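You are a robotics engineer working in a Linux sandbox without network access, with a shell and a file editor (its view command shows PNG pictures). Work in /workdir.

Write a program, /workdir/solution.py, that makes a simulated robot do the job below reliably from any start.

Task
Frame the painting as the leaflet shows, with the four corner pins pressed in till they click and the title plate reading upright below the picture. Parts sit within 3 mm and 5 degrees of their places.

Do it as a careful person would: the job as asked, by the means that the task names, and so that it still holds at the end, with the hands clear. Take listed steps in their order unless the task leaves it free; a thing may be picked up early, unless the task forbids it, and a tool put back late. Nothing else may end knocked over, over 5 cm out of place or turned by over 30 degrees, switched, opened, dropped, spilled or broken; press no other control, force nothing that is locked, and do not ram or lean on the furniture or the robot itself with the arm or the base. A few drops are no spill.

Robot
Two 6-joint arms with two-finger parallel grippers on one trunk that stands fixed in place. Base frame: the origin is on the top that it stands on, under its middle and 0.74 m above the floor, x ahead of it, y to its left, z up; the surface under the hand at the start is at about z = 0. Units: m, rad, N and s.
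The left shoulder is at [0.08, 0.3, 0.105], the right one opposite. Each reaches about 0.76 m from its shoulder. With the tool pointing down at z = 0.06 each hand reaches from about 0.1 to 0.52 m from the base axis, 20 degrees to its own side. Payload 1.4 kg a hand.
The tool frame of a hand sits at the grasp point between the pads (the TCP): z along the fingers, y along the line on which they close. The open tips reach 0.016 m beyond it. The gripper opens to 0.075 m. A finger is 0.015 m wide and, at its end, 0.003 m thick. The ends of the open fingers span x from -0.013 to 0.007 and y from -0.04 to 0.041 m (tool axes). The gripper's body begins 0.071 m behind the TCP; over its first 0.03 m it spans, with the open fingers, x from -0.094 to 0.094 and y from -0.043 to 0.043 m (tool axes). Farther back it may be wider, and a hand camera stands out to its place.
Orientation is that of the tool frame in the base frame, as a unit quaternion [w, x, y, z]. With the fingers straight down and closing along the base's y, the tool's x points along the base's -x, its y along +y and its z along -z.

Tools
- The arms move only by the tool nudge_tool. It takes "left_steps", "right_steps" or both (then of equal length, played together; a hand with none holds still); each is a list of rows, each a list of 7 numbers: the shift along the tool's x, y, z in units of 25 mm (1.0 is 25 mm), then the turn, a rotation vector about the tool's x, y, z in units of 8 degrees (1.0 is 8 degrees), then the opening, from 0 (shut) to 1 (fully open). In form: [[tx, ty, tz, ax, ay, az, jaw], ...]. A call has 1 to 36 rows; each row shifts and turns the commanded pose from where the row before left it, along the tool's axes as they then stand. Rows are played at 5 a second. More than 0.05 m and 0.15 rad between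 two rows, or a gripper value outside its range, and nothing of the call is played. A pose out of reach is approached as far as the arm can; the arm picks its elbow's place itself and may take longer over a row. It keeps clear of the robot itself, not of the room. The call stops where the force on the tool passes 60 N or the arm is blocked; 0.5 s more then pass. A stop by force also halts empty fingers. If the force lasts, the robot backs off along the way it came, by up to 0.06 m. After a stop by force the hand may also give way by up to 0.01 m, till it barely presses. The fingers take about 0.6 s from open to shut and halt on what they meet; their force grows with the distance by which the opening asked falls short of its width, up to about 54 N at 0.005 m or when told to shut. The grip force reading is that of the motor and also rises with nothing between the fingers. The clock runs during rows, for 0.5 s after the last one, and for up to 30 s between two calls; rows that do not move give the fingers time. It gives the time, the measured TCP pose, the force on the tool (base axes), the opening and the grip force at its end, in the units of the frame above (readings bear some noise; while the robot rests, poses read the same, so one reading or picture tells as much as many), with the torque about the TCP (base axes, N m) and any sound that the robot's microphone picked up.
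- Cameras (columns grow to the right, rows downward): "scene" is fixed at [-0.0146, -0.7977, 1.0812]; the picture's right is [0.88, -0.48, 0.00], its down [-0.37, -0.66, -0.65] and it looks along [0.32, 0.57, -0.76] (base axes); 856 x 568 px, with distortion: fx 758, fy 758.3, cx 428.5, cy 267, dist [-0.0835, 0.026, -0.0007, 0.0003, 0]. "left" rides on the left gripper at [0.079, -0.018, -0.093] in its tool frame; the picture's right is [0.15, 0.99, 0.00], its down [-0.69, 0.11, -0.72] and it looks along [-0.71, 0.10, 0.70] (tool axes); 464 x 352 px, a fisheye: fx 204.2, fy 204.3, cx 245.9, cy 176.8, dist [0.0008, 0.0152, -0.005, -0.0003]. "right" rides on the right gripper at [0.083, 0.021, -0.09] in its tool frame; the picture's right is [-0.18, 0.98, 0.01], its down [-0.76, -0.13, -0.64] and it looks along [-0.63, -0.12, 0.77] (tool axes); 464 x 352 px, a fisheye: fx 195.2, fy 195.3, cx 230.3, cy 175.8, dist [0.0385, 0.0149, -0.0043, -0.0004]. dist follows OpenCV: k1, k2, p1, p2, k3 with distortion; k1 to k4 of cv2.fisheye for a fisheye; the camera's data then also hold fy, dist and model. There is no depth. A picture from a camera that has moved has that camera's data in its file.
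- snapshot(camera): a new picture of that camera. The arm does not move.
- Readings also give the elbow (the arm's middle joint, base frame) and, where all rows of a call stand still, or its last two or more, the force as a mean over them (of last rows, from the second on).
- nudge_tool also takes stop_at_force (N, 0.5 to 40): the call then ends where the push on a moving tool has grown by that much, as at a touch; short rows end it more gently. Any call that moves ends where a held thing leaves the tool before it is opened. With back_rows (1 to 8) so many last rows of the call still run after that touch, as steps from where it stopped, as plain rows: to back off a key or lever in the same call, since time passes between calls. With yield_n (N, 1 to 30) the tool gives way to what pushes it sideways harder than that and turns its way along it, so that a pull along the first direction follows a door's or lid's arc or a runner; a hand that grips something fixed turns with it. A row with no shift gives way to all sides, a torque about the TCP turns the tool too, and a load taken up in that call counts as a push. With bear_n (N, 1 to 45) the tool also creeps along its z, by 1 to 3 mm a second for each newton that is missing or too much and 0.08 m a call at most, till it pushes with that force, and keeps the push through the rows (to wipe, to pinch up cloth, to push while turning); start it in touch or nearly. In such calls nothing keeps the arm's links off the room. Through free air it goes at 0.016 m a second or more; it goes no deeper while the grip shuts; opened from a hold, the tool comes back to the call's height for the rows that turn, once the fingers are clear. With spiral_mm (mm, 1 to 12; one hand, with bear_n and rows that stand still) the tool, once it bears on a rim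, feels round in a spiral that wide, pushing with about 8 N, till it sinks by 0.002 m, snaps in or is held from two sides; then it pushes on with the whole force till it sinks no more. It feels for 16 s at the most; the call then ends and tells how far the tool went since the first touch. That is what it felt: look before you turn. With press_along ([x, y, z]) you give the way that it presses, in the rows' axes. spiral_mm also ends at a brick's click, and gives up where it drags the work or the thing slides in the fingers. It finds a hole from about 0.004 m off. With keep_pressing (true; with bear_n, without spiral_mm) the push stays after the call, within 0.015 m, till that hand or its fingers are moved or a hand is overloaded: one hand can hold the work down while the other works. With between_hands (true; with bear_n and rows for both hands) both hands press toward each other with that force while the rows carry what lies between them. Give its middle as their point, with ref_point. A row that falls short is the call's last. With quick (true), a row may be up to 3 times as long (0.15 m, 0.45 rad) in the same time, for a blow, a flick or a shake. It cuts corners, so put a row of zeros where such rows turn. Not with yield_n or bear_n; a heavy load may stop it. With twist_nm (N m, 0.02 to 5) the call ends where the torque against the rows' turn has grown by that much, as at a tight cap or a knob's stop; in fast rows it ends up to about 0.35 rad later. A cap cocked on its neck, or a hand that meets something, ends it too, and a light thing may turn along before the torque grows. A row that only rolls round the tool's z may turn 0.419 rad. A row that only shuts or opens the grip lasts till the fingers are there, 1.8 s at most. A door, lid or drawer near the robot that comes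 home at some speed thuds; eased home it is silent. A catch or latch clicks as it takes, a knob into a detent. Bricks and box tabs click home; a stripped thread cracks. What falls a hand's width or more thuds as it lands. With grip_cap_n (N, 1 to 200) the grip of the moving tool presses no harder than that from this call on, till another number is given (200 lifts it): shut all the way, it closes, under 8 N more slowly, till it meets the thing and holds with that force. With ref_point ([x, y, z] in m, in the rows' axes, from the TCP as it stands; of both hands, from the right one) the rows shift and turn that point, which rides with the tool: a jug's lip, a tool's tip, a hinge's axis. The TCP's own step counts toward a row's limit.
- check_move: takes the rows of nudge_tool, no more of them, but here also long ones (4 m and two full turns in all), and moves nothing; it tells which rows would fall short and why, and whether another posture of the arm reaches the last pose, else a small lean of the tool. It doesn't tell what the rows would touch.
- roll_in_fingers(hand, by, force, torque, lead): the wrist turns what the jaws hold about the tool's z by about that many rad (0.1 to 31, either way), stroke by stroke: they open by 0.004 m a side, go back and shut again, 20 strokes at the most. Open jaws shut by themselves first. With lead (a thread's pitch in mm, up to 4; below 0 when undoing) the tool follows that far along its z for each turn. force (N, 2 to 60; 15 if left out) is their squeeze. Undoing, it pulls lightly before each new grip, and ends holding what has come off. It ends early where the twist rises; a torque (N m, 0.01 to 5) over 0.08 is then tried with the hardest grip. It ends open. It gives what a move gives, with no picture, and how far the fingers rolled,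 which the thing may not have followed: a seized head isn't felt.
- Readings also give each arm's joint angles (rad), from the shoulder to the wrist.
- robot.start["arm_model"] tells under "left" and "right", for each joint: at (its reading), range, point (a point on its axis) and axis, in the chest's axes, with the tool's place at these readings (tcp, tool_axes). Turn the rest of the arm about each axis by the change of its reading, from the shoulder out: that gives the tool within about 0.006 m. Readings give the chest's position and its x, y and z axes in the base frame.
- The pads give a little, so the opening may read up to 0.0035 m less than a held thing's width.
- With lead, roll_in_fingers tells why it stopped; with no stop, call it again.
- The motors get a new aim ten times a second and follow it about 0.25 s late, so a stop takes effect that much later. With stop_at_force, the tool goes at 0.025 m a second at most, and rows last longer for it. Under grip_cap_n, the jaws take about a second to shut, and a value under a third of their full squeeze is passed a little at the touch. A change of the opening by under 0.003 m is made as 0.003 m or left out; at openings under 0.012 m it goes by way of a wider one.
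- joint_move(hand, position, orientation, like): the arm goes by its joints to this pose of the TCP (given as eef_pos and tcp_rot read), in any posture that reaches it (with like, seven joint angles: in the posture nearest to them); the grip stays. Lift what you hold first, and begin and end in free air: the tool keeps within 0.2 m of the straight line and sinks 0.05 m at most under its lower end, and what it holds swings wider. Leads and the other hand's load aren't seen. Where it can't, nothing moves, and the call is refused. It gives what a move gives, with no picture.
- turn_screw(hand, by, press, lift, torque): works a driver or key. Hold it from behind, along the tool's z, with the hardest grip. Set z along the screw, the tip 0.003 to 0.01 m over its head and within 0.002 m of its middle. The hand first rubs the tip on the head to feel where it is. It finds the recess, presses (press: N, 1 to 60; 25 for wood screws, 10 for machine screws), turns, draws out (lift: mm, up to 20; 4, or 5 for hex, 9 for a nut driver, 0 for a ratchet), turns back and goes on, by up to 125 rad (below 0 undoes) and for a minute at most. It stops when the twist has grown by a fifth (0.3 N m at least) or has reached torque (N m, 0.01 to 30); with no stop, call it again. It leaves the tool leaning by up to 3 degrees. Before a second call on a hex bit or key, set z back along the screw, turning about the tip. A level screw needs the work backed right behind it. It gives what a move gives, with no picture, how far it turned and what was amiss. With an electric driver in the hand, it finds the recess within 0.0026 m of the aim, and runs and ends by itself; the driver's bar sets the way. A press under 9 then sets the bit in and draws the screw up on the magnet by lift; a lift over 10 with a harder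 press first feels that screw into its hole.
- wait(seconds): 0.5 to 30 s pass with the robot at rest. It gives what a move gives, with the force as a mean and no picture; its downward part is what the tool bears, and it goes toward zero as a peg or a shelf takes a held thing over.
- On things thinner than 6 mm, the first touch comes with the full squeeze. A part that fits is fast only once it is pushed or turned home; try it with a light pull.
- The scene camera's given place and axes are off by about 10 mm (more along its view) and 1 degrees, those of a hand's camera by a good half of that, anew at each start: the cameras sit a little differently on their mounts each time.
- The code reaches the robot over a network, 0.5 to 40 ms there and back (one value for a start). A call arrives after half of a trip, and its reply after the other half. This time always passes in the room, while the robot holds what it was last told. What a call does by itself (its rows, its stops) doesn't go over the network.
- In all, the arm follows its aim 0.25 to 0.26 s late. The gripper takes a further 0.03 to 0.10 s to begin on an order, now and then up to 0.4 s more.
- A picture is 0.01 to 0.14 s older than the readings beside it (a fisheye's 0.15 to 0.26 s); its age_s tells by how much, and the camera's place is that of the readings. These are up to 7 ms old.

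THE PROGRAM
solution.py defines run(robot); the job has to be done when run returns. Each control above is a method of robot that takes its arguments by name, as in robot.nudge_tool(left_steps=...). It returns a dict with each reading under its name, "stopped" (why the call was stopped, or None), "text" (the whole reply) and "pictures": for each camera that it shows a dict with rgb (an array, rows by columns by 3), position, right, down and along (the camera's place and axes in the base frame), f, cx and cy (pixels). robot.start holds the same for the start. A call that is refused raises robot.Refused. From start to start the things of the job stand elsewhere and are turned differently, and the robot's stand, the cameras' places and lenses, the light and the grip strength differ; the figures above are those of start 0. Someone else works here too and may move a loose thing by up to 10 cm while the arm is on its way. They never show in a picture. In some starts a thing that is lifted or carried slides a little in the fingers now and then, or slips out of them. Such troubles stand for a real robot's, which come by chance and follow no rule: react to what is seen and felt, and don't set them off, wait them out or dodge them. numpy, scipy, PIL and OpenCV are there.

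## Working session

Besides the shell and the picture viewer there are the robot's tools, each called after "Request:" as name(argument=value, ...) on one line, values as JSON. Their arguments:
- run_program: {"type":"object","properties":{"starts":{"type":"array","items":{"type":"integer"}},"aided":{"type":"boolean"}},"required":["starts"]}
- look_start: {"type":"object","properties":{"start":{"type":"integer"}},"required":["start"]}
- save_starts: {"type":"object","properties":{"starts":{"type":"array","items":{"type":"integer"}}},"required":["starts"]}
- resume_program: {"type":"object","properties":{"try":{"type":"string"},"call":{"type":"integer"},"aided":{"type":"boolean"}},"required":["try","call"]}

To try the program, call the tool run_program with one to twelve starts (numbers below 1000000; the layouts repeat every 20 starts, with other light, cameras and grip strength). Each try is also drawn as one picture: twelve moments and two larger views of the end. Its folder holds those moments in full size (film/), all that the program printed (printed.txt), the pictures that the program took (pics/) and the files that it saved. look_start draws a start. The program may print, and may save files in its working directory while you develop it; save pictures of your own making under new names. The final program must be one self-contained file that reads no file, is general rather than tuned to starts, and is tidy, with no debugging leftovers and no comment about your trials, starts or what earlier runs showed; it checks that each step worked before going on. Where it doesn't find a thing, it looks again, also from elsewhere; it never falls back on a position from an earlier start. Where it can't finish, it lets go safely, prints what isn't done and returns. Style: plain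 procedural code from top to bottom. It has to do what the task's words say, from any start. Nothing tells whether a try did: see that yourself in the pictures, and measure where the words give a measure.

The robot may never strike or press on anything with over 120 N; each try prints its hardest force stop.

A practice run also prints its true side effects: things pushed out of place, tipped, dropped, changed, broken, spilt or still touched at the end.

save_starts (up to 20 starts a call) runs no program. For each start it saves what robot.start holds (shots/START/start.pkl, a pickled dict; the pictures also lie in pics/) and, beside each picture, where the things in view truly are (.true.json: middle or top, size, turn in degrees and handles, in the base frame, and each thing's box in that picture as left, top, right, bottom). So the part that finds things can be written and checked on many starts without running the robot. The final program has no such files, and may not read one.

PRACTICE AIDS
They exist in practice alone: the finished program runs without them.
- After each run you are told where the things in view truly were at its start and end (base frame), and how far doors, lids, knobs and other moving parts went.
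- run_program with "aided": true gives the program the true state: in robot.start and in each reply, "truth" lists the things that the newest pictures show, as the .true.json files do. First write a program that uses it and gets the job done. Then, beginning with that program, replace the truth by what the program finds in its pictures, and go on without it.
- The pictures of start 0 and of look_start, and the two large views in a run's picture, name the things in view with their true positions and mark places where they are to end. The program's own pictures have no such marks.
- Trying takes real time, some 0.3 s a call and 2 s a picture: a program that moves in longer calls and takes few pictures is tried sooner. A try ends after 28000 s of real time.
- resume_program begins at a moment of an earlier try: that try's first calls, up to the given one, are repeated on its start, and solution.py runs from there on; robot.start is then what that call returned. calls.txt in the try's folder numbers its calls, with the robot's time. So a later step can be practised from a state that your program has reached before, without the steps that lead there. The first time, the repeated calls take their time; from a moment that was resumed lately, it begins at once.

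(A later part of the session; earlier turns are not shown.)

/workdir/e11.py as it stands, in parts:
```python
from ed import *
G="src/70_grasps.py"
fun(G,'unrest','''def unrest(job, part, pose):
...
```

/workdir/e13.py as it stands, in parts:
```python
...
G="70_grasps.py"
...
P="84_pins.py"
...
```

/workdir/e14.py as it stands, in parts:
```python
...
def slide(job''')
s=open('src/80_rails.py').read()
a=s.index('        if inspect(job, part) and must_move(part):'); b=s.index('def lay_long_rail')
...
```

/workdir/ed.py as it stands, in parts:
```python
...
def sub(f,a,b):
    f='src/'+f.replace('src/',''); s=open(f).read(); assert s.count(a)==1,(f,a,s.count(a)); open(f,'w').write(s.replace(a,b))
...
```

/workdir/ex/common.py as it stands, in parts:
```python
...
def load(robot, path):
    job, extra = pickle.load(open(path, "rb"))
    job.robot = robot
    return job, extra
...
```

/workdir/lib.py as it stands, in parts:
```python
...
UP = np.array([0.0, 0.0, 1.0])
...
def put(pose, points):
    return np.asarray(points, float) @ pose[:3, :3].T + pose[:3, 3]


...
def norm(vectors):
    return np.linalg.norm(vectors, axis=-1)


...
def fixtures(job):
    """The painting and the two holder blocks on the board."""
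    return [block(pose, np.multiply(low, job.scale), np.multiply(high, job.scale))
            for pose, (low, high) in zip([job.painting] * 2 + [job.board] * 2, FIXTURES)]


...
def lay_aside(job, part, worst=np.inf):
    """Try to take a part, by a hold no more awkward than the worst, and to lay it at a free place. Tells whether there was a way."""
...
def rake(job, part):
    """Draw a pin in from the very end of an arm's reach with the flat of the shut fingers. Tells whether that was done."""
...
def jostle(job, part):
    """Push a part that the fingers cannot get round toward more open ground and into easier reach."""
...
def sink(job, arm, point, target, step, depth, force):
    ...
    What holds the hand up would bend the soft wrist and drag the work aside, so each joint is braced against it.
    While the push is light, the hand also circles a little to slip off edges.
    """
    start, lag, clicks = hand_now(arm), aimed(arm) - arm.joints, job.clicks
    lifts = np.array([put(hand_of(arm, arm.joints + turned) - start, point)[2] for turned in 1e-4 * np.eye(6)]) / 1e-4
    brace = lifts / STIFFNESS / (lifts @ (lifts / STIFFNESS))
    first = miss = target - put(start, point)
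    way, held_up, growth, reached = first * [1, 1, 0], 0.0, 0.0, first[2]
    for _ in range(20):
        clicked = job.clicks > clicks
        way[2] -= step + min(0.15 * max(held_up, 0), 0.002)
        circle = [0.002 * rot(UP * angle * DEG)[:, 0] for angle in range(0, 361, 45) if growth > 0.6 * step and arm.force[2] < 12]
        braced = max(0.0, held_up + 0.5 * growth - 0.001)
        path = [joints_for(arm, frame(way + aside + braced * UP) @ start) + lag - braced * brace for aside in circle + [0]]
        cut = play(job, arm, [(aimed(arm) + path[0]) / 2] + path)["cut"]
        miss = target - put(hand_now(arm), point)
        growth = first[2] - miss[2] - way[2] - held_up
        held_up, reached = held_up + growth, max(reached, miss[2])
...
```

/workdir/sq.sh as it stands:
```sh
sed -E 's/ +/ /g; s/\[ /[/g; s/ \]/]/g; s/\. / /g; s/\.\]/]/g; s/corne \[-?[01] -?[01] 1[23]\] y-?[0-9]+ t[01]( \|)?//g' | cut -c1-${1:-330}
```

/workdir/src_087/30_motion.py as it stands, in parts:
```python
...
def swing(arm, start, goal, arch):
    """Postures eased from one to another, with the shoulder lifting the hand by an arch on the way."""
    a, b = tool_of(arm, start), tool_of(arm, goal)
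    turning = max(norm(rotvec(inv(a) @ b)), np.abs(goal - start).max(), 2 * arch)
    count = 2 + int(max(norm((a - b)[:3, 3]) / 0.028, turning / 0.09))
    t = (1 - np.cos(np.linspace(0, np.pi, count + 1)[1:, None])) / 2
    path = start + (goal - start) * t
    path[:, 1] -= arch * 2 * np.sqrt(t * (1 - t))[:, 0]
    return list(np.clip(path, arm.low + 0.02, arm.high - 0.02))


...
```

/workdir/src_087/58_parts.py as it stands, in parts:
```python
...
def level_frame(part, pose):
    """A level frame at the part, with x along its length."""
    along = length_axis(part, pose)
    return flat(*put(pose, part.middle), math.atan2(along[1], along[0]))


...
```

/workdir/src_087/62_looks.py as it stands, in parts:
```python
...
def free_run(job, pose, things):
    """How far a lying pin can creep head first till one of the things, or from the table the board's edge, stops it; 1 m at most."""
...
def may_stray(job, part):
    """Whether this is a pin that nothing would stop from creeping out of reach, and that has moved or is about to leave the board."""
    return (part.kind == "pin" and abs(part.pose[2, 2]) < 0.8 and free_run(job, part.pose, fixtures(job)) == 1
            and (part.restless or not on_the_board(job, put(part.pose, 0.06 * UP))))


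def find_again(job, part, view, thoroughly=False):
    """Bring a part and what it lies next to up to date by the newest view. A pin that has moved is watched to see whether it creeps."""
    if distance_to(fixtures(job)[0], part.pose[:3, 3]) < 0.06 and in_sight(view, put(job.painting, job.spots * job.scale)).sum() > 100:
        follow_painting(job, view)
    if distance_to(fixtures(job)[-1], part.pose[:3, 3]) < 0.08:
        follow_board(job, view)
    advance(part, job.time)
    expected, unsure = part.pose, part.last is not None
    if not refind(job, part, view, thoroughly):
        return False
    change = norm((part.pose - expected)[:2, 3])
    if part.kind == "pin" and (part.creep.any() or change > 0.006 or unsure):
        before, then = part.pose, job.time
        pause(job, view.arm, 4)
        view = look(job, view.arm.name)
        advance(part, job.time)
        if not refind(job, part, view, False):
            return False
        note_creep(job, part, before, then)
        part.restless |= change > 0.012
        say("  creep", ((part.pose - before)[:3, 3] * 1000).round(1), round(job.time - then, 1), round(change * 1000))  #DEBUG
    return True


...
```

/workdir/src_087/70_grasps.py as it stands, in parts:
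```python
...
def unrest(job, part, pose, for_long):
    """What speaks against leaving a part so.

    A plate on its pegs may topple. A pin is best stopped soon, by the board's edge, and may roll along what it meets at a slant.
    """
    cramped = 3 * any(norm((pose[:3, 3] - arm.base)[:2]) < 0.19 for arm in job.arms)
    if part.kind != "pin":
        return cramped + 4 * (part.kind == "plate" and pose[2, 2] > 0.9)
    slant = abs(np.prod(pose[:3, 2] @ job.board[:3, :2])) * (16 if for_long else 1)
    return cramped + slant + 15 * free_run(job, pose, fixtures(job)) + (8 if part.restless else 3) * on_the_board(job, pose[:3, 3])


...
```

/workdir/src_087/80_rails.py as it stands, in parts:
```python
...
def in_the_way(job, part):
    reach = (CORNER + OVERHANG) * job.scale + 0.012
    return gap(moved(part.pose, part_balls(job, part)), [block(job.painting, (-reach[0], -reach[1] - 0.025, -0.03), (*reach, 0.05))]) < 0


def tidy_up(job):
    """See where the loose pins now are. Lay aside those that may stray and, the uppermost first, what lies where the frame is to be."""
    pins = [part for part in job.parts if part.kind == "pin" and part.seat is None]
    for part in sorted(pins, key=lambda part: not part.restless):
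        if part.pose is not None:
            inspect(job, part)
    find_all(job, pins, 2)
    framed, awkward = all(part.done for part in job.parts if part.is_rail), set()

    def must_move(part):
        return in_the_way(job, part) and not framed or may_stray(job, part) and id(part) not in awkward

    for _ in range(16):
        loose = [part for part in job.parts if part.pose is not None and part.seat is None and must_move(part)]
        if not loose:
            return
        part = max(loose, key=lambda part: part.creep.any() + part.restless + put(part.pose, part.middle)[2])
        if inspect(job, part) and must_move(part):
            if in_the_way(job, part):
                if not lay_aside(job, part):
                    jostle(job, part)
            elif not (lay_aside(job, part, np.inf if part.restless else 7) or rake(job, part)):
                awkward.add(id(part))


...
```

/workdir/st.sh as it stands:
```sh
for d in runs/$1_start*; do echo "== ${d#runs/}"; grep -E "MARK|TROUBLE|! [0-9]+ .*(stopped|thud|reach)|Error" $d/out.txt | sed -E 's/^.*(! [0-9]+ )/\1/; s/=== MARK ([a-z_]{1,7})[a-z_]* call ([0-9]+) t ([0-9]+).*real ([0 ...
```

```bash
cd /workdir; cat vw.py; ls runs/087_start620/pics | grep png | tail -32 | tr '\n' ' '; ls runs/087_start620; cat $(ls runs/087_start620/pics/*.json | tail -1) | tr -d ' \n' | cut -c1-700
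```

```text
import cv2,numpy as np,sys
def grid(ims,cols,out,scale=1):
    h=max(i.shape[0] for i in ims);w=max(i.shape[1] for i in ims)
    ims=[cv2.copyMakeBorder(i if i.ndim==3 else cv2.cvtColor(i,cv2.COLOR_GRAY2BGR),0,h-i.shape[0],0,w-i.shape[1],cv2.BORDER_CONSTANT) for i in ims]
    while len(ims)%cols: ims.append(np.zeros_like(ims[0]))
    g=np.vstack([np.hstack(ims[i:i+cols]) for i in range(0,len(ims),cols)])
    if scale!=1: g=cv2.resize(g,None,fx=scale,fy=scale,interpolation=cv2.INTER_CUBIC if scale>1 else cv2.INTER_AREA)
    cv2.imwrite(out,g)
if __name__=='__main__':
    grid([cv2.imread(f) for f in sys.argv[3:]],int(sys.argv[1]),'/workdir/v/a.png',float(sys.argv[2]))
745_right.png 756_right.png 761_right.png 764_left.png 766_left.png 768_left.png 791_right.png 809_right.png 811_right.png 814_right.png 817_right.png 819_right.png 822_right.png 824_right.png 827_right.png 830_right.png 832_right.png 835_right.png 838_right.png 840_right.png 843_right.png 846_right.png 848_right.png 851_right.png 853_right.png 857_right.png 860_right.png 862_right.png 865_right.png 867_right.png 870_right.png 872_right.png calls.txt
film
film.png
pics
printed.txt
solution.py
{"position":[0.6458,-0.4834,0.1679],"right":[0.4739,-0.5344,0.6999],"down":[-0.8784,-0.343,0.3329],"along":[0.0622,-0.7725,-0.632],"f":190.3,"cx":223.5,"cy":178.2,"fy":190.4,"dist":[0.0403,0.034,-0.0065,-0.001],"model":"fisheye","age_s":0.245}
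```

View /workdir/runs/087_start620/film.png

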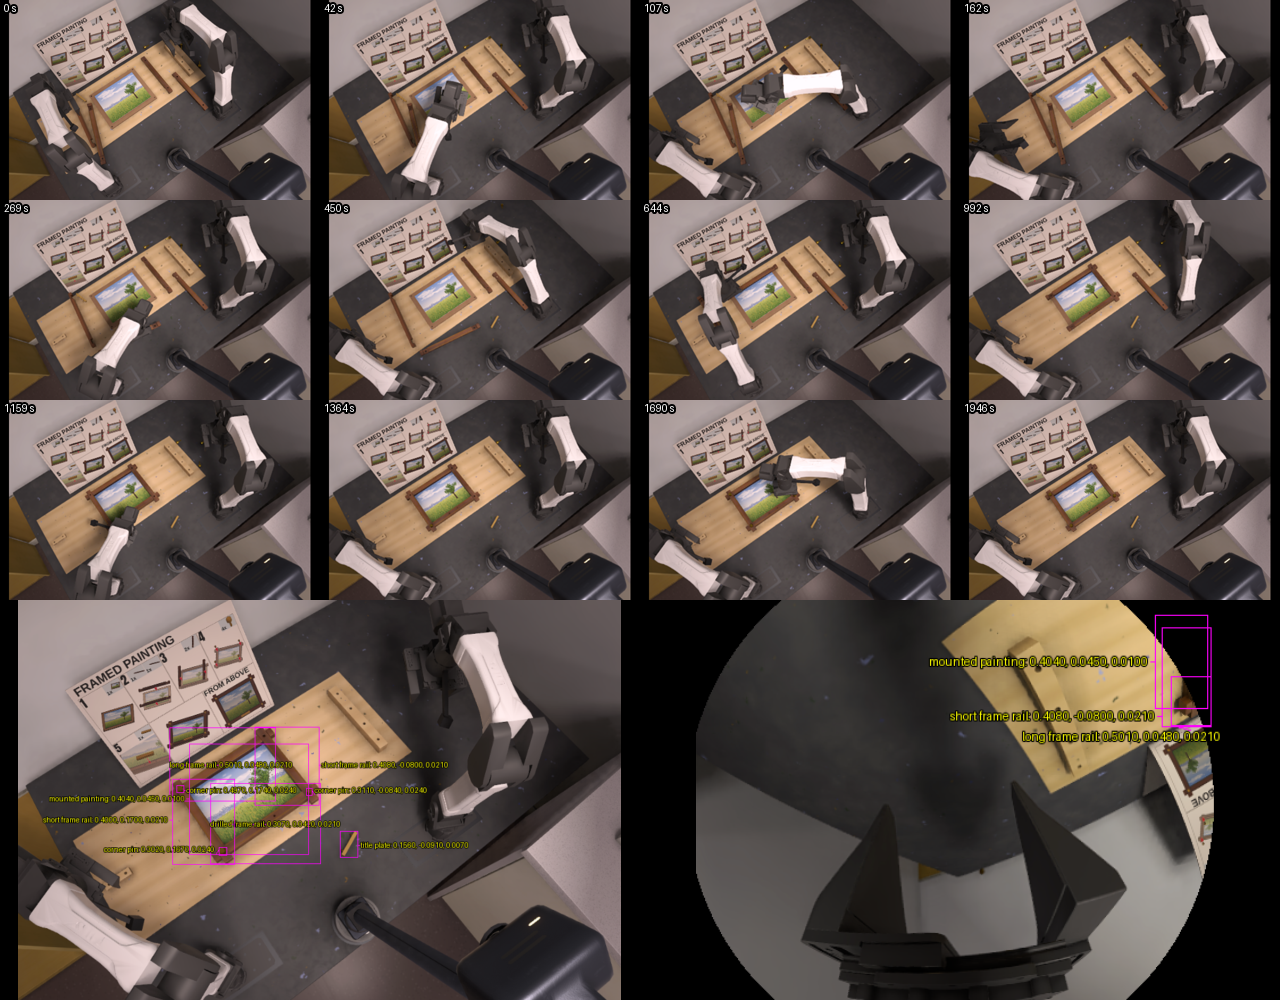

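```bash
cd /workdir; P=runs/087_start620/pics; python3 vw.py 3 0.9 $P/809_right.png $P/811_right.png $P/814_right.png $P/865_right.png $P/870_right.png $P/872_right.png
```

```text
(no output)
```

View /workdir/v/a.png

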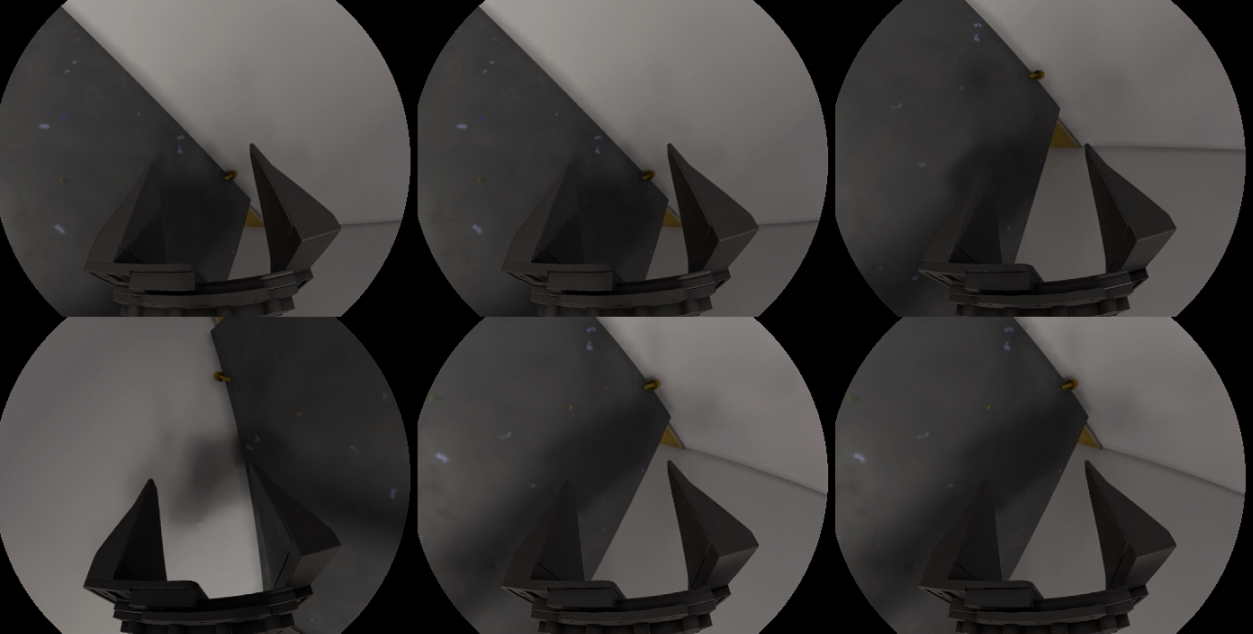

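```bash
cd /workdir && cat > blobs.py <<'EOF'
import sys,glob,json
from lib import *
d=sys.argv[1]; lo,hi=int(sys.argv[2]),int(sys.argv[3]); box=eval(sys.argv[4])
calls=[l.split() for l in open(d+"/calls.txt")]
snaps=[(int(c[0]),float(c[1])) for c in calls if c[3]=="snapshot"]
fs=sorted(glob.glob(d+"/pics/*.png"),key=lambda f:int(f.split("/")[-1].split("_")[0]))[3:]
for f,(n,t) in zip(fs,snaps):
    if not lo<=t<=hi or "scene" in f: continue
    p=json.load(open(f[:-3]+"json")); rgb=np.float32(cv2.imread(f)[...,::-1]); L=np.log(rgb+10)
    m=np.uint8((L[...,1]-L[...,2]>0.75)&(L[...,0]-L[...,1]<0.45)&(L[...,0]-L[...,1]>0.12))
    k,lab,st,c=cv2.connectedComponentsWithStats(cv2.dilate(m,np.ones((3,3))))
    out=[]
    for s,u in zip(st[1:],c[1:]):
        x=cv2.fisheye.undistortPoints(np.array([[u]]),np.array([[p['f'],0,p['cx']],[0,p['fy'],p['cy']],[0,0,1]]),np.array(p['dist']))[0,0]
        r=x[0]*np.array(p['right'])+x[1]*np.array(p['down'])+p['along']
        if r[2]>-.1: continue
        q=p['position']+r*(0.01-p['position'][2])/r[2]; size=np.sqrt(s[4])*norm(q-p['position'])/p['f']
        if 0.011<size<0.03 and box[0]<q[0]<box[1] and box[2]<q[1]<box[3]: out.append("%d,%d"%(q[0]*100,q[1]*100))
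    if out: print(f.split("/")[-1][:-8],int(t),*sorted(out),end=" | ")
EOF
python3 blobs.py runs/087_start620 0 1900 "(0.0,1,-1,-0.15)"
```

```text
003_r 4 39,-24 40,-17 54,-32 56,-18 | 006_r 7 30,-23 30,-25 31,-31 37,-16 43,-15 47,-36 55,-33 57,-20 | 008_r 12 47,-38 50,-18 55,-35 56,-21 | 011_r 16 47,-38 55,-35 56,-21 | 015_ 26 34,-39 60,-19 | 017_ 30 56,-33 58,-17 | 020_ 34 53,-28 | 022_ 39 32,-35 34,-40 56,-34 57,-18 | 025_ 42 55,-17 | 027_ 46 55,-18 | 030_ 50 32,-39 57,-19 | 032_ 54 32,-40 48,-37 55,-34 | 035_ 57 32,-41 48,-38 56,-19 56,-36 | 037_ 61 56,-20 | 041_r 71 27,-23 28,-21 28,-25 33,-35 57,-18 | 044_r 74 29,-21 32,-35 34,-20 55,-17 | 046_r 78 55,-16 | 049_r 83 37,-15 | 051_r 86 39,-24 41,-15 55,-32 | 054_r 90 27,-15 28,-22 35,-21 46,-34 54,-17 | 056_r 95 45,-15 48,-17 | 068_r 123 33,-36 36,-15 39,-15 48,-35 58,-18 | 071_r 128 40,-25 43,-15 43,-17 47,-36 55,-33 57,-19 | 073_r 132 47,-37 55,-34 57,-20 72,-74 | 076_r 135 28,-22 33,-37 47,-36 56,-33 58,-19 | 078_r 138 33,-37 56,-33 58,-19 | 096_r 187 31,-38 32,-31 40,-20 50,-16 56,-20 | 098_r 194 34,-37 56,-33 58,-20 | 101_r 199 47,-37 55,-34 | 103_r 205 51,-24 55,-35 57,-22 | 110_ 230 56,-34 57,-18 | 115_ 252 57,-34 58,-19 | 127_ 269 58,-17 | 136_r 288 33,-38 47,-36 55,-33 | 138_r 295 34,-38 47,-36 56,-34 | 154_r 321 26,-27 28,-19 29,-26 31,-17 32,-40 33,-20 33,-31 34,-26 37,-21 49,-48 | 167_r 337 27,-27 28,-19 28,-31 32,-40 42,-21 42,-30 47,-39 49,-29 49,-47 | 169_r 342 27,-27 28,-19 28,-30 32,-40 43,-21 43,-29 47,-39 49,-29 49,-46 53,-28 | 194_r 418 33,-38 41,-32 50,-37 62,-48 72,-72 | 197_r 427 33,-38 42,-32 50,-37 64,-50 72,-72 | 199_r 431 51,-36 58,-20 | 202_r 439 31,-21 34,-37 52,-35 58,-20 | 217_r 460 32,-38 42,-50 50,-38 69,-71 73,-55 | 225_r 471 32,-38 43,-48 50,-37 70,-72 77,-57 | 228_r 476 32,-38 43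,-48 50,-37 70,-72 78,-58 | 232_ 485 33,-39 42,-46 50,-36 | 258_r 553 44,-24 47,-18 50,-39 72,-73 78,-63 | 260_r 557 43,-48 47,-16 50,-37 | 262_r 565 43,-48 47,-16 50,-37 76,-60 | 264_r 570 32,-38 38,-31 41,-47 43,-30 49,-36 52,-31 | 267_r 575 33,-39 43,-48 | 270_r 587 80,-64 | 272_r 592 80,-64 | 275_ 602 42,-35 | 310_r 670 34,-35 44,-16 79,-57 | 344_r 734 43,-48 50,-37 74,-74 | 347_r 745 80,-64 | 349_r 751 32,-38 42,-47 49,-36 | 351_r 755 42,-48 46,-35 49,-38 64,-71 76,-62 | 354_r 762 78,-76 80,-64 | 367_ 795 43,-45 | 380_ 817 44,-50 | 383_r 826 43,-47 50,-37 78,-61 | 386_r 836 78,-75 80,-64 | 388_r 843 31,-38 32,-31 40,-18 42,-47 51,-15 | 391_r 849 28,-19 31,-28 32,-20 32,-40 33,-31 43,-49 47,-19 48,-30 50,-39 51,-17 | 394_r 861 80,-64 | 396_r 869 28,-25 38,-16 42,-15 43,-46 51,-35 | 398_r 874 30,-24 30,-26 36,-17 37,-15 42,-44 49,-35 | 407_r 888 27,-31 28,-22 29,-26 32,-36 41,-43 | 437_r 939 26,-26 28,-23 28,-24 | 454_r 971 43,-48 50,-37 79,-62 | 457_r 981 80,-64 | 459_r 987 32,-38 42,-48 50,-37 65,-73 | 462_r 992 42,-48 76,-61 | 465_r 1001 78,-75 80,-63 | 467_r 1008 24,-24 25,-23 32,-36 42,-45 | 470_r 1027 21,-25 22,-23 30,-37 37,-16 40,-46 | 479_r 1043 40,-18 43,-16 | 488_r 1057 49,-30 | 491_ 1068 33,-37 43,-46 | 536_ 1146 46,-47 | 550_ 1169 44,-43 | 553_r 1179 43,-48 50,-37 71,-71 80,-62 | 556_r 1189 80,-64 | 558_r 1194 32,-38 43,-47 50,-36 69,-73 82,-63 | 560_r 1199 42,-48 44,-30 46,-16 49,-38 51,-29 67,-72 | 563_r 1210 78,-76 80,-64 | 565_r 1218 43,-48 81,-63 | 569_r 1231 30,-31 42,-49 77,-63 | 588_ 1261 32,-41 44,-19 52,-26 | 631_r 1344 33,-38 45,-31 51,-36 78,-60 | 634_r 1355 80,-64 | 636_r 1360 32,-38 44,-30 50,-36 82,-63 | 640_r 1370 80,-65 | 642_r 1374 80,-65 | 644_r 1383 50,-37 | 646_r 1396 30,-33 33,-40 51,-39 | 676_ 1446 32,-38 | 694_r 1483 41,-23 46,-32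 76,-54 | 732_r 1557 79,-76 80,-64 | 734_r 1562 79,-76 80,-64 | 736_r 1567 32,-38 37,-30 51,-24 65,-71 | 738_r 1575 80,-65 | 740_r 1579 80,-65 | 742_r 1587 32,-38 | 745_r 1602 31,-37 | 764_ 1637 29,-16 29,-22 | 766_ 1641 24,-19 | 791_r 1691 33,-28 40,-29 47,-30 | 809_r 1727 78,-77 81,-65 | 811_r 1731 78,-77 81,-65 | 814_r 1744 80,-64 | 817_r 1756 51,-25 54,-41 80,-64 | 819_r 1760 55,-40 80,-64 | 822_r 1773 80,-64 | 824_r 1777 80,-64 | 827_r 1781 79,-75 80,-64 | 830_r 1794 52,-19 73,-76 79,-65 | 832_r 1798 52,-19 73,-76 79,-65 | 835_r 1811 79,-65 | 838_r 1824 78,-74 80,-63 | 840_r 1828 78,-73 80,-63 | 843_r 1841 41,-30 45,-30 46,-40 80,-65 | 846_r 1854 80,-64 | 848_r 1858 80,-64 | 851_r 1869 49,-22 50,-33 52,-38 55,-42 80,-65 | 853_r 1873 49,-22 52,-38 55,-42 80,-65 | 857_r 1886 48,-19 49,-30 51,-37 52,-42 55,-42 80,-65 | 860_r 1899 78,-76 80,-64 | 
```

```bash
cd /workdir && P=runs/087_start620/pics; python3 vw.py 3 0.9 $P/154_right.png $P/167_right.png $P/169_right.png $P/194_right.png $P/197_right.png $P/199_right.png; ls $P | grep png | sed -n '38,70p' | tr '\n' ' '
```

```text
092_left.png 096_right.png 098_right.png 101_right.png 103_right.png 107_left.png 110_left.png 112_left.png 115_left.png 127_left.png 136_right.png 138_right.png 154_right.png 167_right.png 169_right.png 173_left.png 177_left.png 185_left.png 194_right.png 197_right.png 199_right.png 202_right.png 217_right.png 225_right.png 228_right.png 232_left.png 234_left.png 237_left.png 246_left.png 255_left.png 258_right.png 260_right.png 262_right.png 
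```

View /workdir/v/a.png

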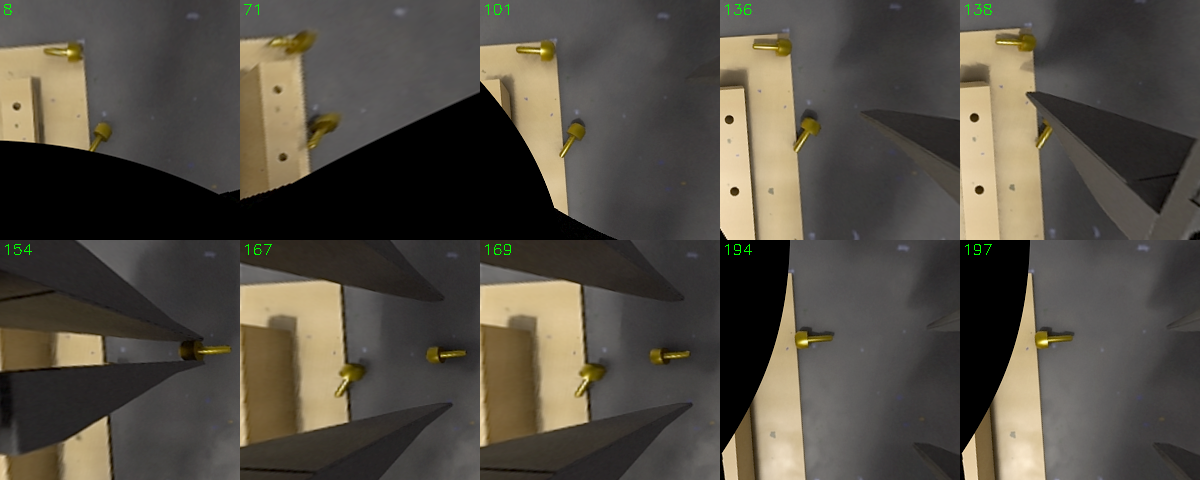

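```bash
cd /workdir && cat > top.py <<'EOF'
import sys,json,glob
from lib import *
from vw import grid as G
d=sys.argv[1]; cx,cy,half=eval(sys.argv[2]); cols=int(sys.argv[3]); N=240; ims=[]
for n in sys.argv[4:]:
    f=glob.glob(f"{d}/pics/{int(n):03d}_*.png")[0]; p=json.load(open(f[:-3]+"json"))
    a=np.linspace(half,-half,N); P=np.stack([*np.meshgrid(cx+a,cy+a,indexing='ij'),np.full((N,N),0.008)],-1)-p['position']
    C=P@np.array([p['right'],p['down'],p['along']]).T; th=np.arctan2(norm(C[...,:2]),C[...,2]); k=p['dist']
    r=th*(1+k[0]*th**2+k[1]*th**4+k[2]*th**6+k[3]*th**8)/norm(C[...,:2])
    im=cv2.remap(cv2.imread(f),np.float32(C[...,0]*r*p['f']+p['cx']),np.float32(C[...,1]*r*p['fy']+p['cy']),cv2.INTER_CUBIC)
    im=np.uint8(255*(im/255)**.7); cv2.putText(im,n,(2,14),0,.5,(0,255,0),1); ims.append(im)
G(ims,cols,'v/a.png')
EOF
python3 top.py runs/087_start620 "(0.49,-0.40,0.11)" 5 8 71 101 136 138 154 167 169 194 197; python3 blobs.py runs/087_start614 1300 3000 "(-0.3,0.27,-1,0.1)" | cut -c1-2500
```

```text
603_ 1304 16,-7 22,-6 | 605_ 1308 16,-7 22,-6 | 608_r 1320 15,-5 20,-4 | 612_ 1340 21,-5 | 624_ 1364 24,-9 | 628_ 1368 24,-9 | 681_r 1475 25,1 | 683_r 1483 25,1 | 694_r 1506 26,3 | 704_r 1531 24,2 | 706_r 1540 25,1 | 1008_ 2311 25,-6 | 1010_ 2315 18,-9 21,-3 | 1037_ 2380 26,2 | 
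```

View /workdir/v/a.png

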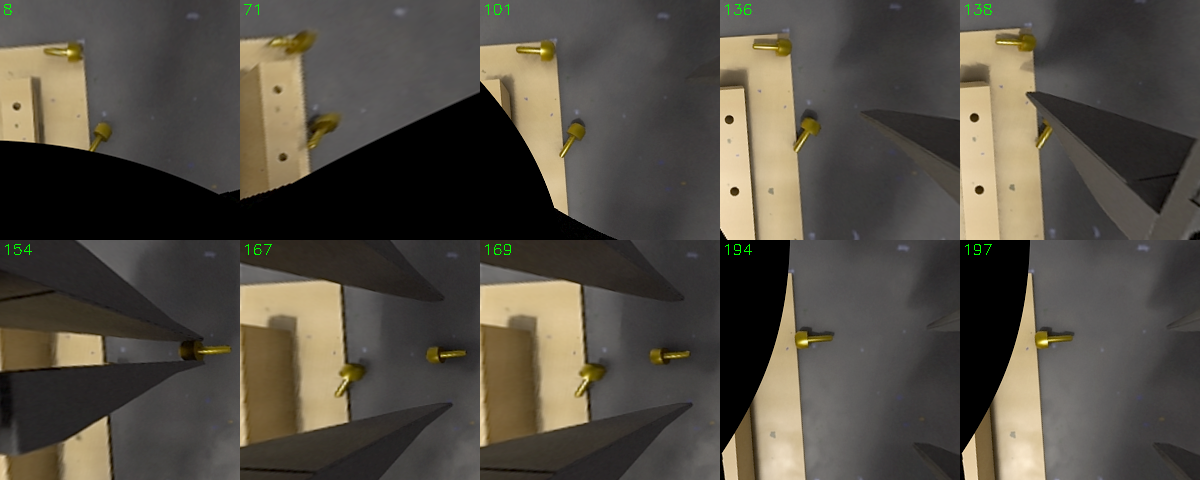

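```bash
cd /workdir; python3 blobs.py runs/087_start614 1180 2250 "(-0.3,1,-1,-0.02)" | cut -c1-2600; echo; ls runs/087_start614/pics | grep png | sort -n | awk -F_ '$1>560 && $1<1000' | sed 's/ight.png//; s/eft.png//; s/_//' | tr '\n' ' '
```

```text
566_ 1204 33,-16 | 572_r 1222 22,-4 31,-11 | 574_r 1225 32,-12 | 577_ 1234 22,-7 32,-13 | 580_r 1243 33,-15 43,-24 | 583_ 1264 21,-5 | 585_ 1279 22,-5 31,-11 | 595_ 1293 18,-6 30,-13 | 603_ 1304 16,-7 22,-6 | 605_ 1308 16,-7 22,-6 | 608_r 1320 15,-5 20,-4 29,-10 | 612_ 1340 21,-5 | 624_ 1364 24,-9 33,-16 | 628_ 1368 24,-9 33,-17 | 630_r 1375 30,-8 | 681_r 1475 31,-15 | 683_r 1483 31,-15 | 685_r 1487 33,-17 | 687_r 1491 43,-24 | 689_r 1495 33,-18 44,-23 | 692_r 1501 44,-25 | 694_r 1506 33,-14 | 696_r 1510 35,-16 | 700_r 1516 35,-17 | 702_r 1520 34,-18 44,-23 | 706_r 1540 32,-13 | 733_r 1609 33,-17 43,-23 | 742_ 1634 35,-18 | 744_ 1639 35,-17 | 747_r 1646 44,-24 | 801_ 1758 34,-17 | 820_r 1796 33,-17 | 822_r 1801 34,-19 44,-24 | 824_r 1806 32,-17 43,-24 | 827_r 1828 32,-17 42,-22 | 842_r 1855 44,-23 | 844_r 1862 44,-24 | 846_r 1867 44,-22 | 852_r 1885 44,-22 | 861_r 1917 44,-22 | 863_r 1921 44,-24 | 899_r 2026 44,-23 | 901_r 2041 43,-24 | 914_r 2062 44,-23 | 916_r 2079 44,-24 | 933_r 2115 38,-10 | 941_r 2126 37,-10 | 943_r 2131 37,-10 | 945_r 2135 38,-10 | 947_r 2140 40,-10 | 953_r 2155 39,-11 | 955_r 2159 38,-12 | 958_r 2168 39,-9 | 973_r 2219 36,-8 | 975_r 2227 38,-7 | 977_r 2232 39,-10 | 979_r 2239 39,-11 | 981_r 2246 37,-12 | 983_r 2249 39,-10 | 

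566l 568l 572r 574r 577l 580r 583l 585l 595l 603l 605l 608r 612l 624l 628l 630r 632r 663l 681r 683r 685r 687r 689r 692r 694r 696r 698r 700r 702r 704r 706r 710l 722l 733r 736l 738l 742l 744l 747r 750l 753l 767l 772l 775r 801l 820r 822r 824r 827r 842r 844r 846r 848r 850r 852r 854r 856r 858r 861r 863r 865r 868r 872r 874r 878l 880l 882l 884l 886l 889r 891r 893r 895r 897r 899r 901r 914r 916r 933r 941r 943r 945r 947r 949r 951r 953r 955r 958r 960r 962r 964r 967r 970r 973r 975r 977r 979r 981r 983r 986l 989r 992r 
```

```bash
cd /workdir; P=runs/087_start614/pics; python3 vw.py 4 0.65 $P/820_right.png $P/824_right.png $P/827_right.png $P/842_right.png $P/844_right.png $P/846_right.png $P/848_right.png $P/850_right.png; awk '$2>1800 && $2<1900' runs/087_start614/calls.txt | sed 's/ s nudge_tool//; s/ s snapshot/P/' | tr '\n' ';'; for n in 827 842 844 846; do python3 -c "
import json;p=json.load(open('$P/${n}_right.json'));print($n,p['position'],p['along'],p['down'])"; done
```

```text
760 1801.2;761 1801.3P;762 1806.6;763 1806.7P;764 1826.5;765 1828.8;766 1828.9P;767 1830.5;768 1832.2;769 1833.8;770 1835.1;771 1836.2;772 1837.3;773 1838.5;774 1839.6;775 1840.9;776 1843.7;777 1850.3;778 1854.2;779 1855.9;780 1855.9P;781 1862.5;782 1862.6P;783 1867.4;784 1867.4P;785 1874.0;786 1874.1P;787 1877.4;788 1877.5P;789 1885.0;790 1885.1P;791 1891.0;792 1891.0P;793 1895.4;794 1895.4P;827 [0.2972, -0.1916, 0.1657] [0.1045, 0.3963, -0.9121] [-0.1255, 0.9151, 0.3833]
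842 [0.3868, -0.2305, 0.1547] [0.845, 0.0435, -0.533] [0.5147, 0.2046, 0.8326]
844 [0.3182, -0.2452, 0.2528] [0.0737, -0.471, -0.8791] [-0.258, -0.8604, 0.4393]
846 [0.1271, -0.1807, 0.2178] [0.5403, 0.018, -0.8413] [0.7386, -0.4892, 0.4638]
```

View /workdir/v/a.png

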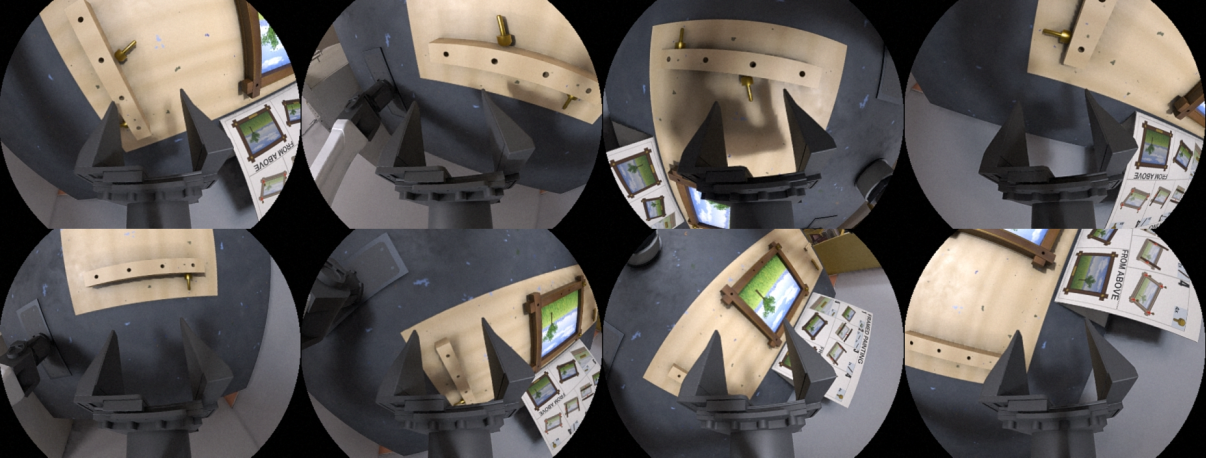

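```bash
cd /workdir && cat > e.py <<'EOF'
from ed import *
sub("src/30_motion.py",'''lifting the hand by an arch on the way."""''','''lifting the hand by an arch on the way. What can roll is carried slowly."""''')
sub("src/30_motion.py","    count = 2 + int(max(norm((a - b)[:3, 3]) / 0.028, turning / 0.09))\n",
"""    stride = 0.012 if arm.held and arm.held.kind == "pin" else 0.028
    count = 2 + int(max(norm((a - b)[:3, 3]) / stride, turning / 0.09))
""")
sub("src/62_looks.py",'''def find_again(job''','''def way_out(job, part):
    """How far a pin can creep till it is out of easy reach of both arms; 1 m at most."""
    track = put(level_frame(part, part.pose), np.outer(np.arange(0, 1, 0.02), (1, 0, 0)))
    near = (cdist(track, [arm.base for arm in job.arms]).min(1) < 0.62) & (track[:, 0] > 0.1)
    return 0.02 * np.cumprod(near).sum()


def find_again(job''')
sub("src/70_grasps.py","""    return cramped + slant + 15 * free_run(job, pose, fixtures(job)) + (8""","""    track = put(pose, np.outer(np.linspace(0, free_run(job, pose, fixtures(job)), 8), UP))
    others = [pin for pin in job.parts if pin.kind == "pin" and pin is not part and pin.pose is not None]
    cramped += 4 * any(norm(track - pin.pose[:3, 3]).min() < 0.045 for pin in others)
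    return cramped + slant + 15 * norm(track[-1] - track[0]) + (8""")
sub("src/80_rails.py","""    def must_move(part):
        return in_the_way(job, part) and not framed or may_stray(job, part) and id(part) not in awkward

    for _ in range(16):""","""    def straying(part):
        return may_stray(job, part) and id(part) not in awkward

    def must_move(part):
        return straying(part) or in_the_way(job, part) and not framed

    for _ in range(20):""")
sub("src/80_rails.py","""key=lambda part: part.creep.any() + part.restless + put(part.pose, part.middle)[2])""",
"""key=lambda part: 0.2 * part.restless + (2 - way_out(job, part) if straying(part) else put(part.pose, part.middle)[2]))""")
sub("src/80_rails.py","""            if in_the_way(job, part):
                if not lay_aside(job, part):
                    jostle(job, part)
            elif not (lay_aside(job, part, np.inf if part.restless else 7) or rake(job, part)):
                awkward.add(id(part))
""","""            if straying(part):
                if not (lay_aside(job, part, np.inf if part.restless else 9) or rake(job, part)):
                    awkward.add(id(part))
            elif not lay_aside(job, part):
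                jostle(job, part)
""")
sub("src/80_rails.py","""        part = max(loose, key=lambda part: 0.2 * part.restless + (2 - way_out(job, part) if straying(part) else put(part.pose, part.middle)[2]))
""","""        part = max(loose, key=urgency)
""")
sub("src/80_rails.py","""    for _ in range(20):
        loose""","""    def urgency(part):
        return 0.2 * part.restless + (2 - way_out(job, part) if straying(part) else put(part.pose, part.middle)[2])

    for _ in range(20):
        loose""")
EOF
python3 e.py; sed -n '/^def level_frame/,/^def best_fit/p;/^def length_axis/,/^$/p' src/58_parts.py; ./build.sh ex/common.py ex/full.py; awk 'length>140 && !/DEBUG/' lib.py
```

```text
def length_axis(part, pose):
    return pose[:3, 2 if part.kind == "pin" else 0]

def level_frame(part, pose):
    """A level frame at the part, with x along its length."""
    along = length_axis(part, pose)
    return flat(*put(pose, part.middle), math.atan2(along[1], along[0]))


def best_fit(fits):
```

Request:
run_program(starts=[620,614,612,640])

```text
start 620: the program ran to its end; ended at 2299 s after 980 calls; force stops 0; side effects: none; picture: runs/088_start620/film.png
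truly, at the start (base frame, m): drilled frame rail middle [0.417, 0.272, 0.015], turned 175.0 degrees; long frame rail middle [0.32, 0.245, 0.012], turned 163.0 degrees; short frame rail middle [0.409, -0.163, 0.012], turned -178.0 degrees; short frame rail middle [0.238, -0.25, 0.012], turned -176.0 degrees; title plate middle [0.517, 0.224, 0.011], turned -162.0 degrees; corner pin middle [0.584, -0.218, 0.008], turned -2.0 degrees; corner pin middle [0.332, -0.39, 0.008], turned -36.0 degrees; corner pin middle [0.558, -0.347, 0.012], turned 175.0 degrees; corner pin middle [0.474, -0.376, 0.008], turned 145.0 degrees; mounted painting middle [0.403, 0.045, 0.01], turned -88.0 degrees; framing board middle [0.403, 0.045, 0.016], turned -88.0 degrees; framing leaflet middle [0.672, 0.054, 0.132], turned -89.0 degrees
truly, at the end (base frame, m): drilled frame rail middle [0.308, 0.041, 0.021], turned 92.0 degrees; long frame rail middle [0.502, 0.049, 0.021], turned 92.0 degrees; short frame rail middle [0.41, -0.08, 0.021], turned -178.0 degrees; short frame rail middle [0.4, 0.171, 0.021], turned 2.0 degrees; title plate middle [0.308, 0.042, 0.03], turned -88.0 degrees; corner pin middle [0.303, 0.167, 0.024], turned -24.0 degrees; corner pin middle [0.506, -0.077, 0.024], turned -87.0 degrees; corner pin middle [0.312, -0.084, 0.024], turned -159.0 degrees; corner pin middle [0.497, 0.174, 0.024], turned 103.0 degrees; mounted painting middle [0.405, 0.045, 0.01], turned -88.0 degrees

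start 614: the program ran to its end; ended at 2052 s after 902 calls; force stops 0; side effects: none; picture: runs/088_start614/film.png
truly, at the start (base frame, m): drilled frame rail middle [0.33, 0.34, 0.009], turned 179.0 degrees; long frame rail middle [0.407, 0.446, 0.009], turned -5.0 degrees; short frame rail middle [0.365, -0.059, 0.009], turned 175.0 degrees; short frame rail middle [0.41, -0.16, 0.009], turned 1.0 degrees; title plate middle [0.502, 0.485, 0.008], turned -175.0 degrees; corner pin middle [0.312, -0.097, 0.008], turned 105.0 degrees; corner pin middle [0.224, -0.16, 0.008], turned -52.0 degrees; corner pin middle [0.429, -0.252, 0.008], turned -95.0 degrees; corner pin middle [0.203, -0.106, 0.008], turned -115.0 degrees; mounted painting middle [0.383, 0.155, 0.006], turned -95.0 degrees; framing board middle [0.383, 0.155, 0.013], turned -95.0 degrees; framing leaflet middle [0.646, 0.133, 0.127], turned -95.0 degrees
truly, at the end (base frame, m): drilled frame rail middle [0.286, 0.164, 0.018], turned 86.0 degrees; long frame rail middle [0.486, 0.151, 0.018], turned 86.0 degrees; short frame rail middle [0.377, 0.028, 0.018], turned 176.0 degrees; short frame rail middle [0.395, 0.287, 0.018], turned 176.0 degrees; title plate middle [0.286, 0.165, 0.027], turned -93.0 degrees; corner pin middle [0.295, 0.293, 0.021], turned -165.0 degrees; corner pin middle [0.277, 0.035, 0.021], turned 154.0 degrees; corner pin middle [0.477, 0.021, 0.02], turned -46.0 degrees; corner pin middle [0.495, 0.279, 0.021], turned 127.0 degrees; mounted painting middle [0.386, 0.157, 0.006], turned -94.0 degrees; framing board middle [0.384, 0.155, 0.013], turned -95.0 degrees; framing leaflet middle [0.646, 0.133, 0.127], turned -95.0 degrees
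Beginning the step again: the corner pin slipped out of the fingers.

start 612: the program ran to its end; ended at 1852 s after 845 calls; force stops 0; side effects: none; picture: runs/088_start612/film.png
truly, at the start (base frame, m): drilled frame rail middle [0.251, 0.166, 0.007], turned 178.0 degrees; long frame rail middle [0.481, 0.232, 0.007], turned 157.0 degrees; short frame rail middle [0.339, -0.257, 0.007], turned 175.0 degrees; short frame rail middle [0.276, -0.294, 0.007], turned 172.0 degrees; title plate middle [0.362, 0.41, 0.002], turned 168.0 degrees; corner pin middle [0.191, -0.328, 0.006], turned 93.0 degrees; corner pin middle [0.235, -0.428, 0.006], turned -11.0 degrees; corner pin middle [0.18, -0.398, 0.006], turned 149.0 degrees; corner pin middle [0.282, -0.195, 0.006], turned -97.0 degrees; framing board middle [0.35, -0.032, 0.011], turned -93.0 degrees; mounted painting middle [0.35, -0.032, 0.004], turned -93.0 degrees; framing leaflet middle [0.614, -0.045, 0.12], turned -93.0 degrees
truly, at the end (base frame, m): drilled frame rail middle [0.253, -0.028, 0.015], turned 87.0 degrees; long frame rail middle [0.45, -0.038, 0.015], turned 87.0 degrees; short frame rail middle [0.358, 0.095, 0.015], turned 177.0 degrees; short frame rail middle [0.344, -0.161, 0.015], turned 177.0 degrees; title plate middle [0.253, -0.028, 0.025], turned -93.0 degrees; corner pin middle [0.245, -0.155, 0.018], turned 139.0 degrees; corner pin middle [0.457, 0.089, 0.019], turned 48.0 degrees; corner pin middle [0.443, -0.166, 0.018], turned -90.0 degrees; corner pin middle [0.259, 0.1, 0.018], turned -139.0 degrees; framing board middle [0.351, -0.032, 0.011], turned -93.0 degrees; mounted painting middle [0.351, -0.033, 0.004], turned -93.0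 degrees

start 640: the program ran to its end; ended at 1871 s after 854 calls; force stops 0; side effects: none; picture: runs/088_start640/film.png
truly, at the start (base frame, m): drilled frame rail middle [0.417, 0.276, 0.015], turned 175.0 degrees; long frame rail middle [0.324, 0.256, 0.012], turned 171.0 degrees; short frame rail middle [0.409, -0.163, 0.012], turned -178.0 degrees; short frame rail middle [0.238, -0.25, 0.012], turned -176.0 degrees; title plate middle [0.518, 0.223, 0.011], turned -162.0 degrees; corner pin middle [0.634, -0.213, 0.008], turned 1.0 degrees; corner pin middle [0.333, -0.391, 0.008], turned -36.0 degrees; corner pin middle [0.558, -0.347, 0.012], turned 175.0 degrees; corner pin middle [0.472, -0.377, 0.008], turned -125.0 degrees; mounted painting middle [0.403, 0.045, 0.01], turned -88.0 degrees; framing board middle [0.403, 0.045, 0.016], turned -88.0 degrees; framing leaflet middle [0.672, 0.054, 0.132], turned -89.0 degrees
truly, at the end (base frame, m): drilled frame rail middle [0.307, 0.043, 0.021], turned 92.0 degrees; long frame rail middle [0.501, 0.051, 0.021], turned -88.0 degrees; short frame rail middle [0.409, -0.079, 0.021], turned -178.0 degrees; short frame rail middle [0.399, 0.172, 0.021], turned 2.0 degrees; title plate middle [0.308, 0.042, 0.03], turned -88.0 degrees; corner pin middle [0.302, 0.168, 0.024], turned 34.0 degrees; corner pin middle [0.506, -0.075, 0.024], turned -85.0 degrees; corner pin middle [0.312, -0.083, 0.024], turned 158.0 degrees; corner pin middle [0.496, 0.176, 0.024], turned 127.0 degrees; mounted painting middle [0.404, 0.047, 0.01], turned -88.0 degrees
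```

```bash
cd /workdir; bash st.sh 088 | grep -v Beginning | cut -c1-700
```

```text
== 088_start612
calibra@51;survey@74;tidy_up@138;sort_lo@143;build_f@398;set_pin@473;set_pin@581;set_pin@682;set_pin@772;set_pla@842;withdra@845;
t 1851.5 real 2034 cpu 184
== 088_start614
calibra@51;survey@73;tidy_up@126;sort_lo@131;build_f@398;set_pin@487;set_pin@623;! 644 (right hand): the held thing left the tool;   ? okT:corner pin slipped out of the fingers;set_pin@648;set_pin@736;set_pin@825;set_pla@899;withdra@902;
t 2051.9 real 3190 cpu 257
== 088_start620
calibra@51;survey@72;tidy_up@205;calibra@247;sort_lo@271;build_f@643;set_pin@709;set_pin@804;set_pin@868;set_pin@931;set_pla@977;withdra@980;
t 2298.5 real 2226 cpu 378
== 088_start640
calibra@51;survey@73;tidy_up@193;sort_lo@217;build_f@473;set_pin@539;set_pin@639;set_pin@708;set_pin@771;set_pla@851;withdra@854;
t 1871.4 real 1846 cpu 245
```

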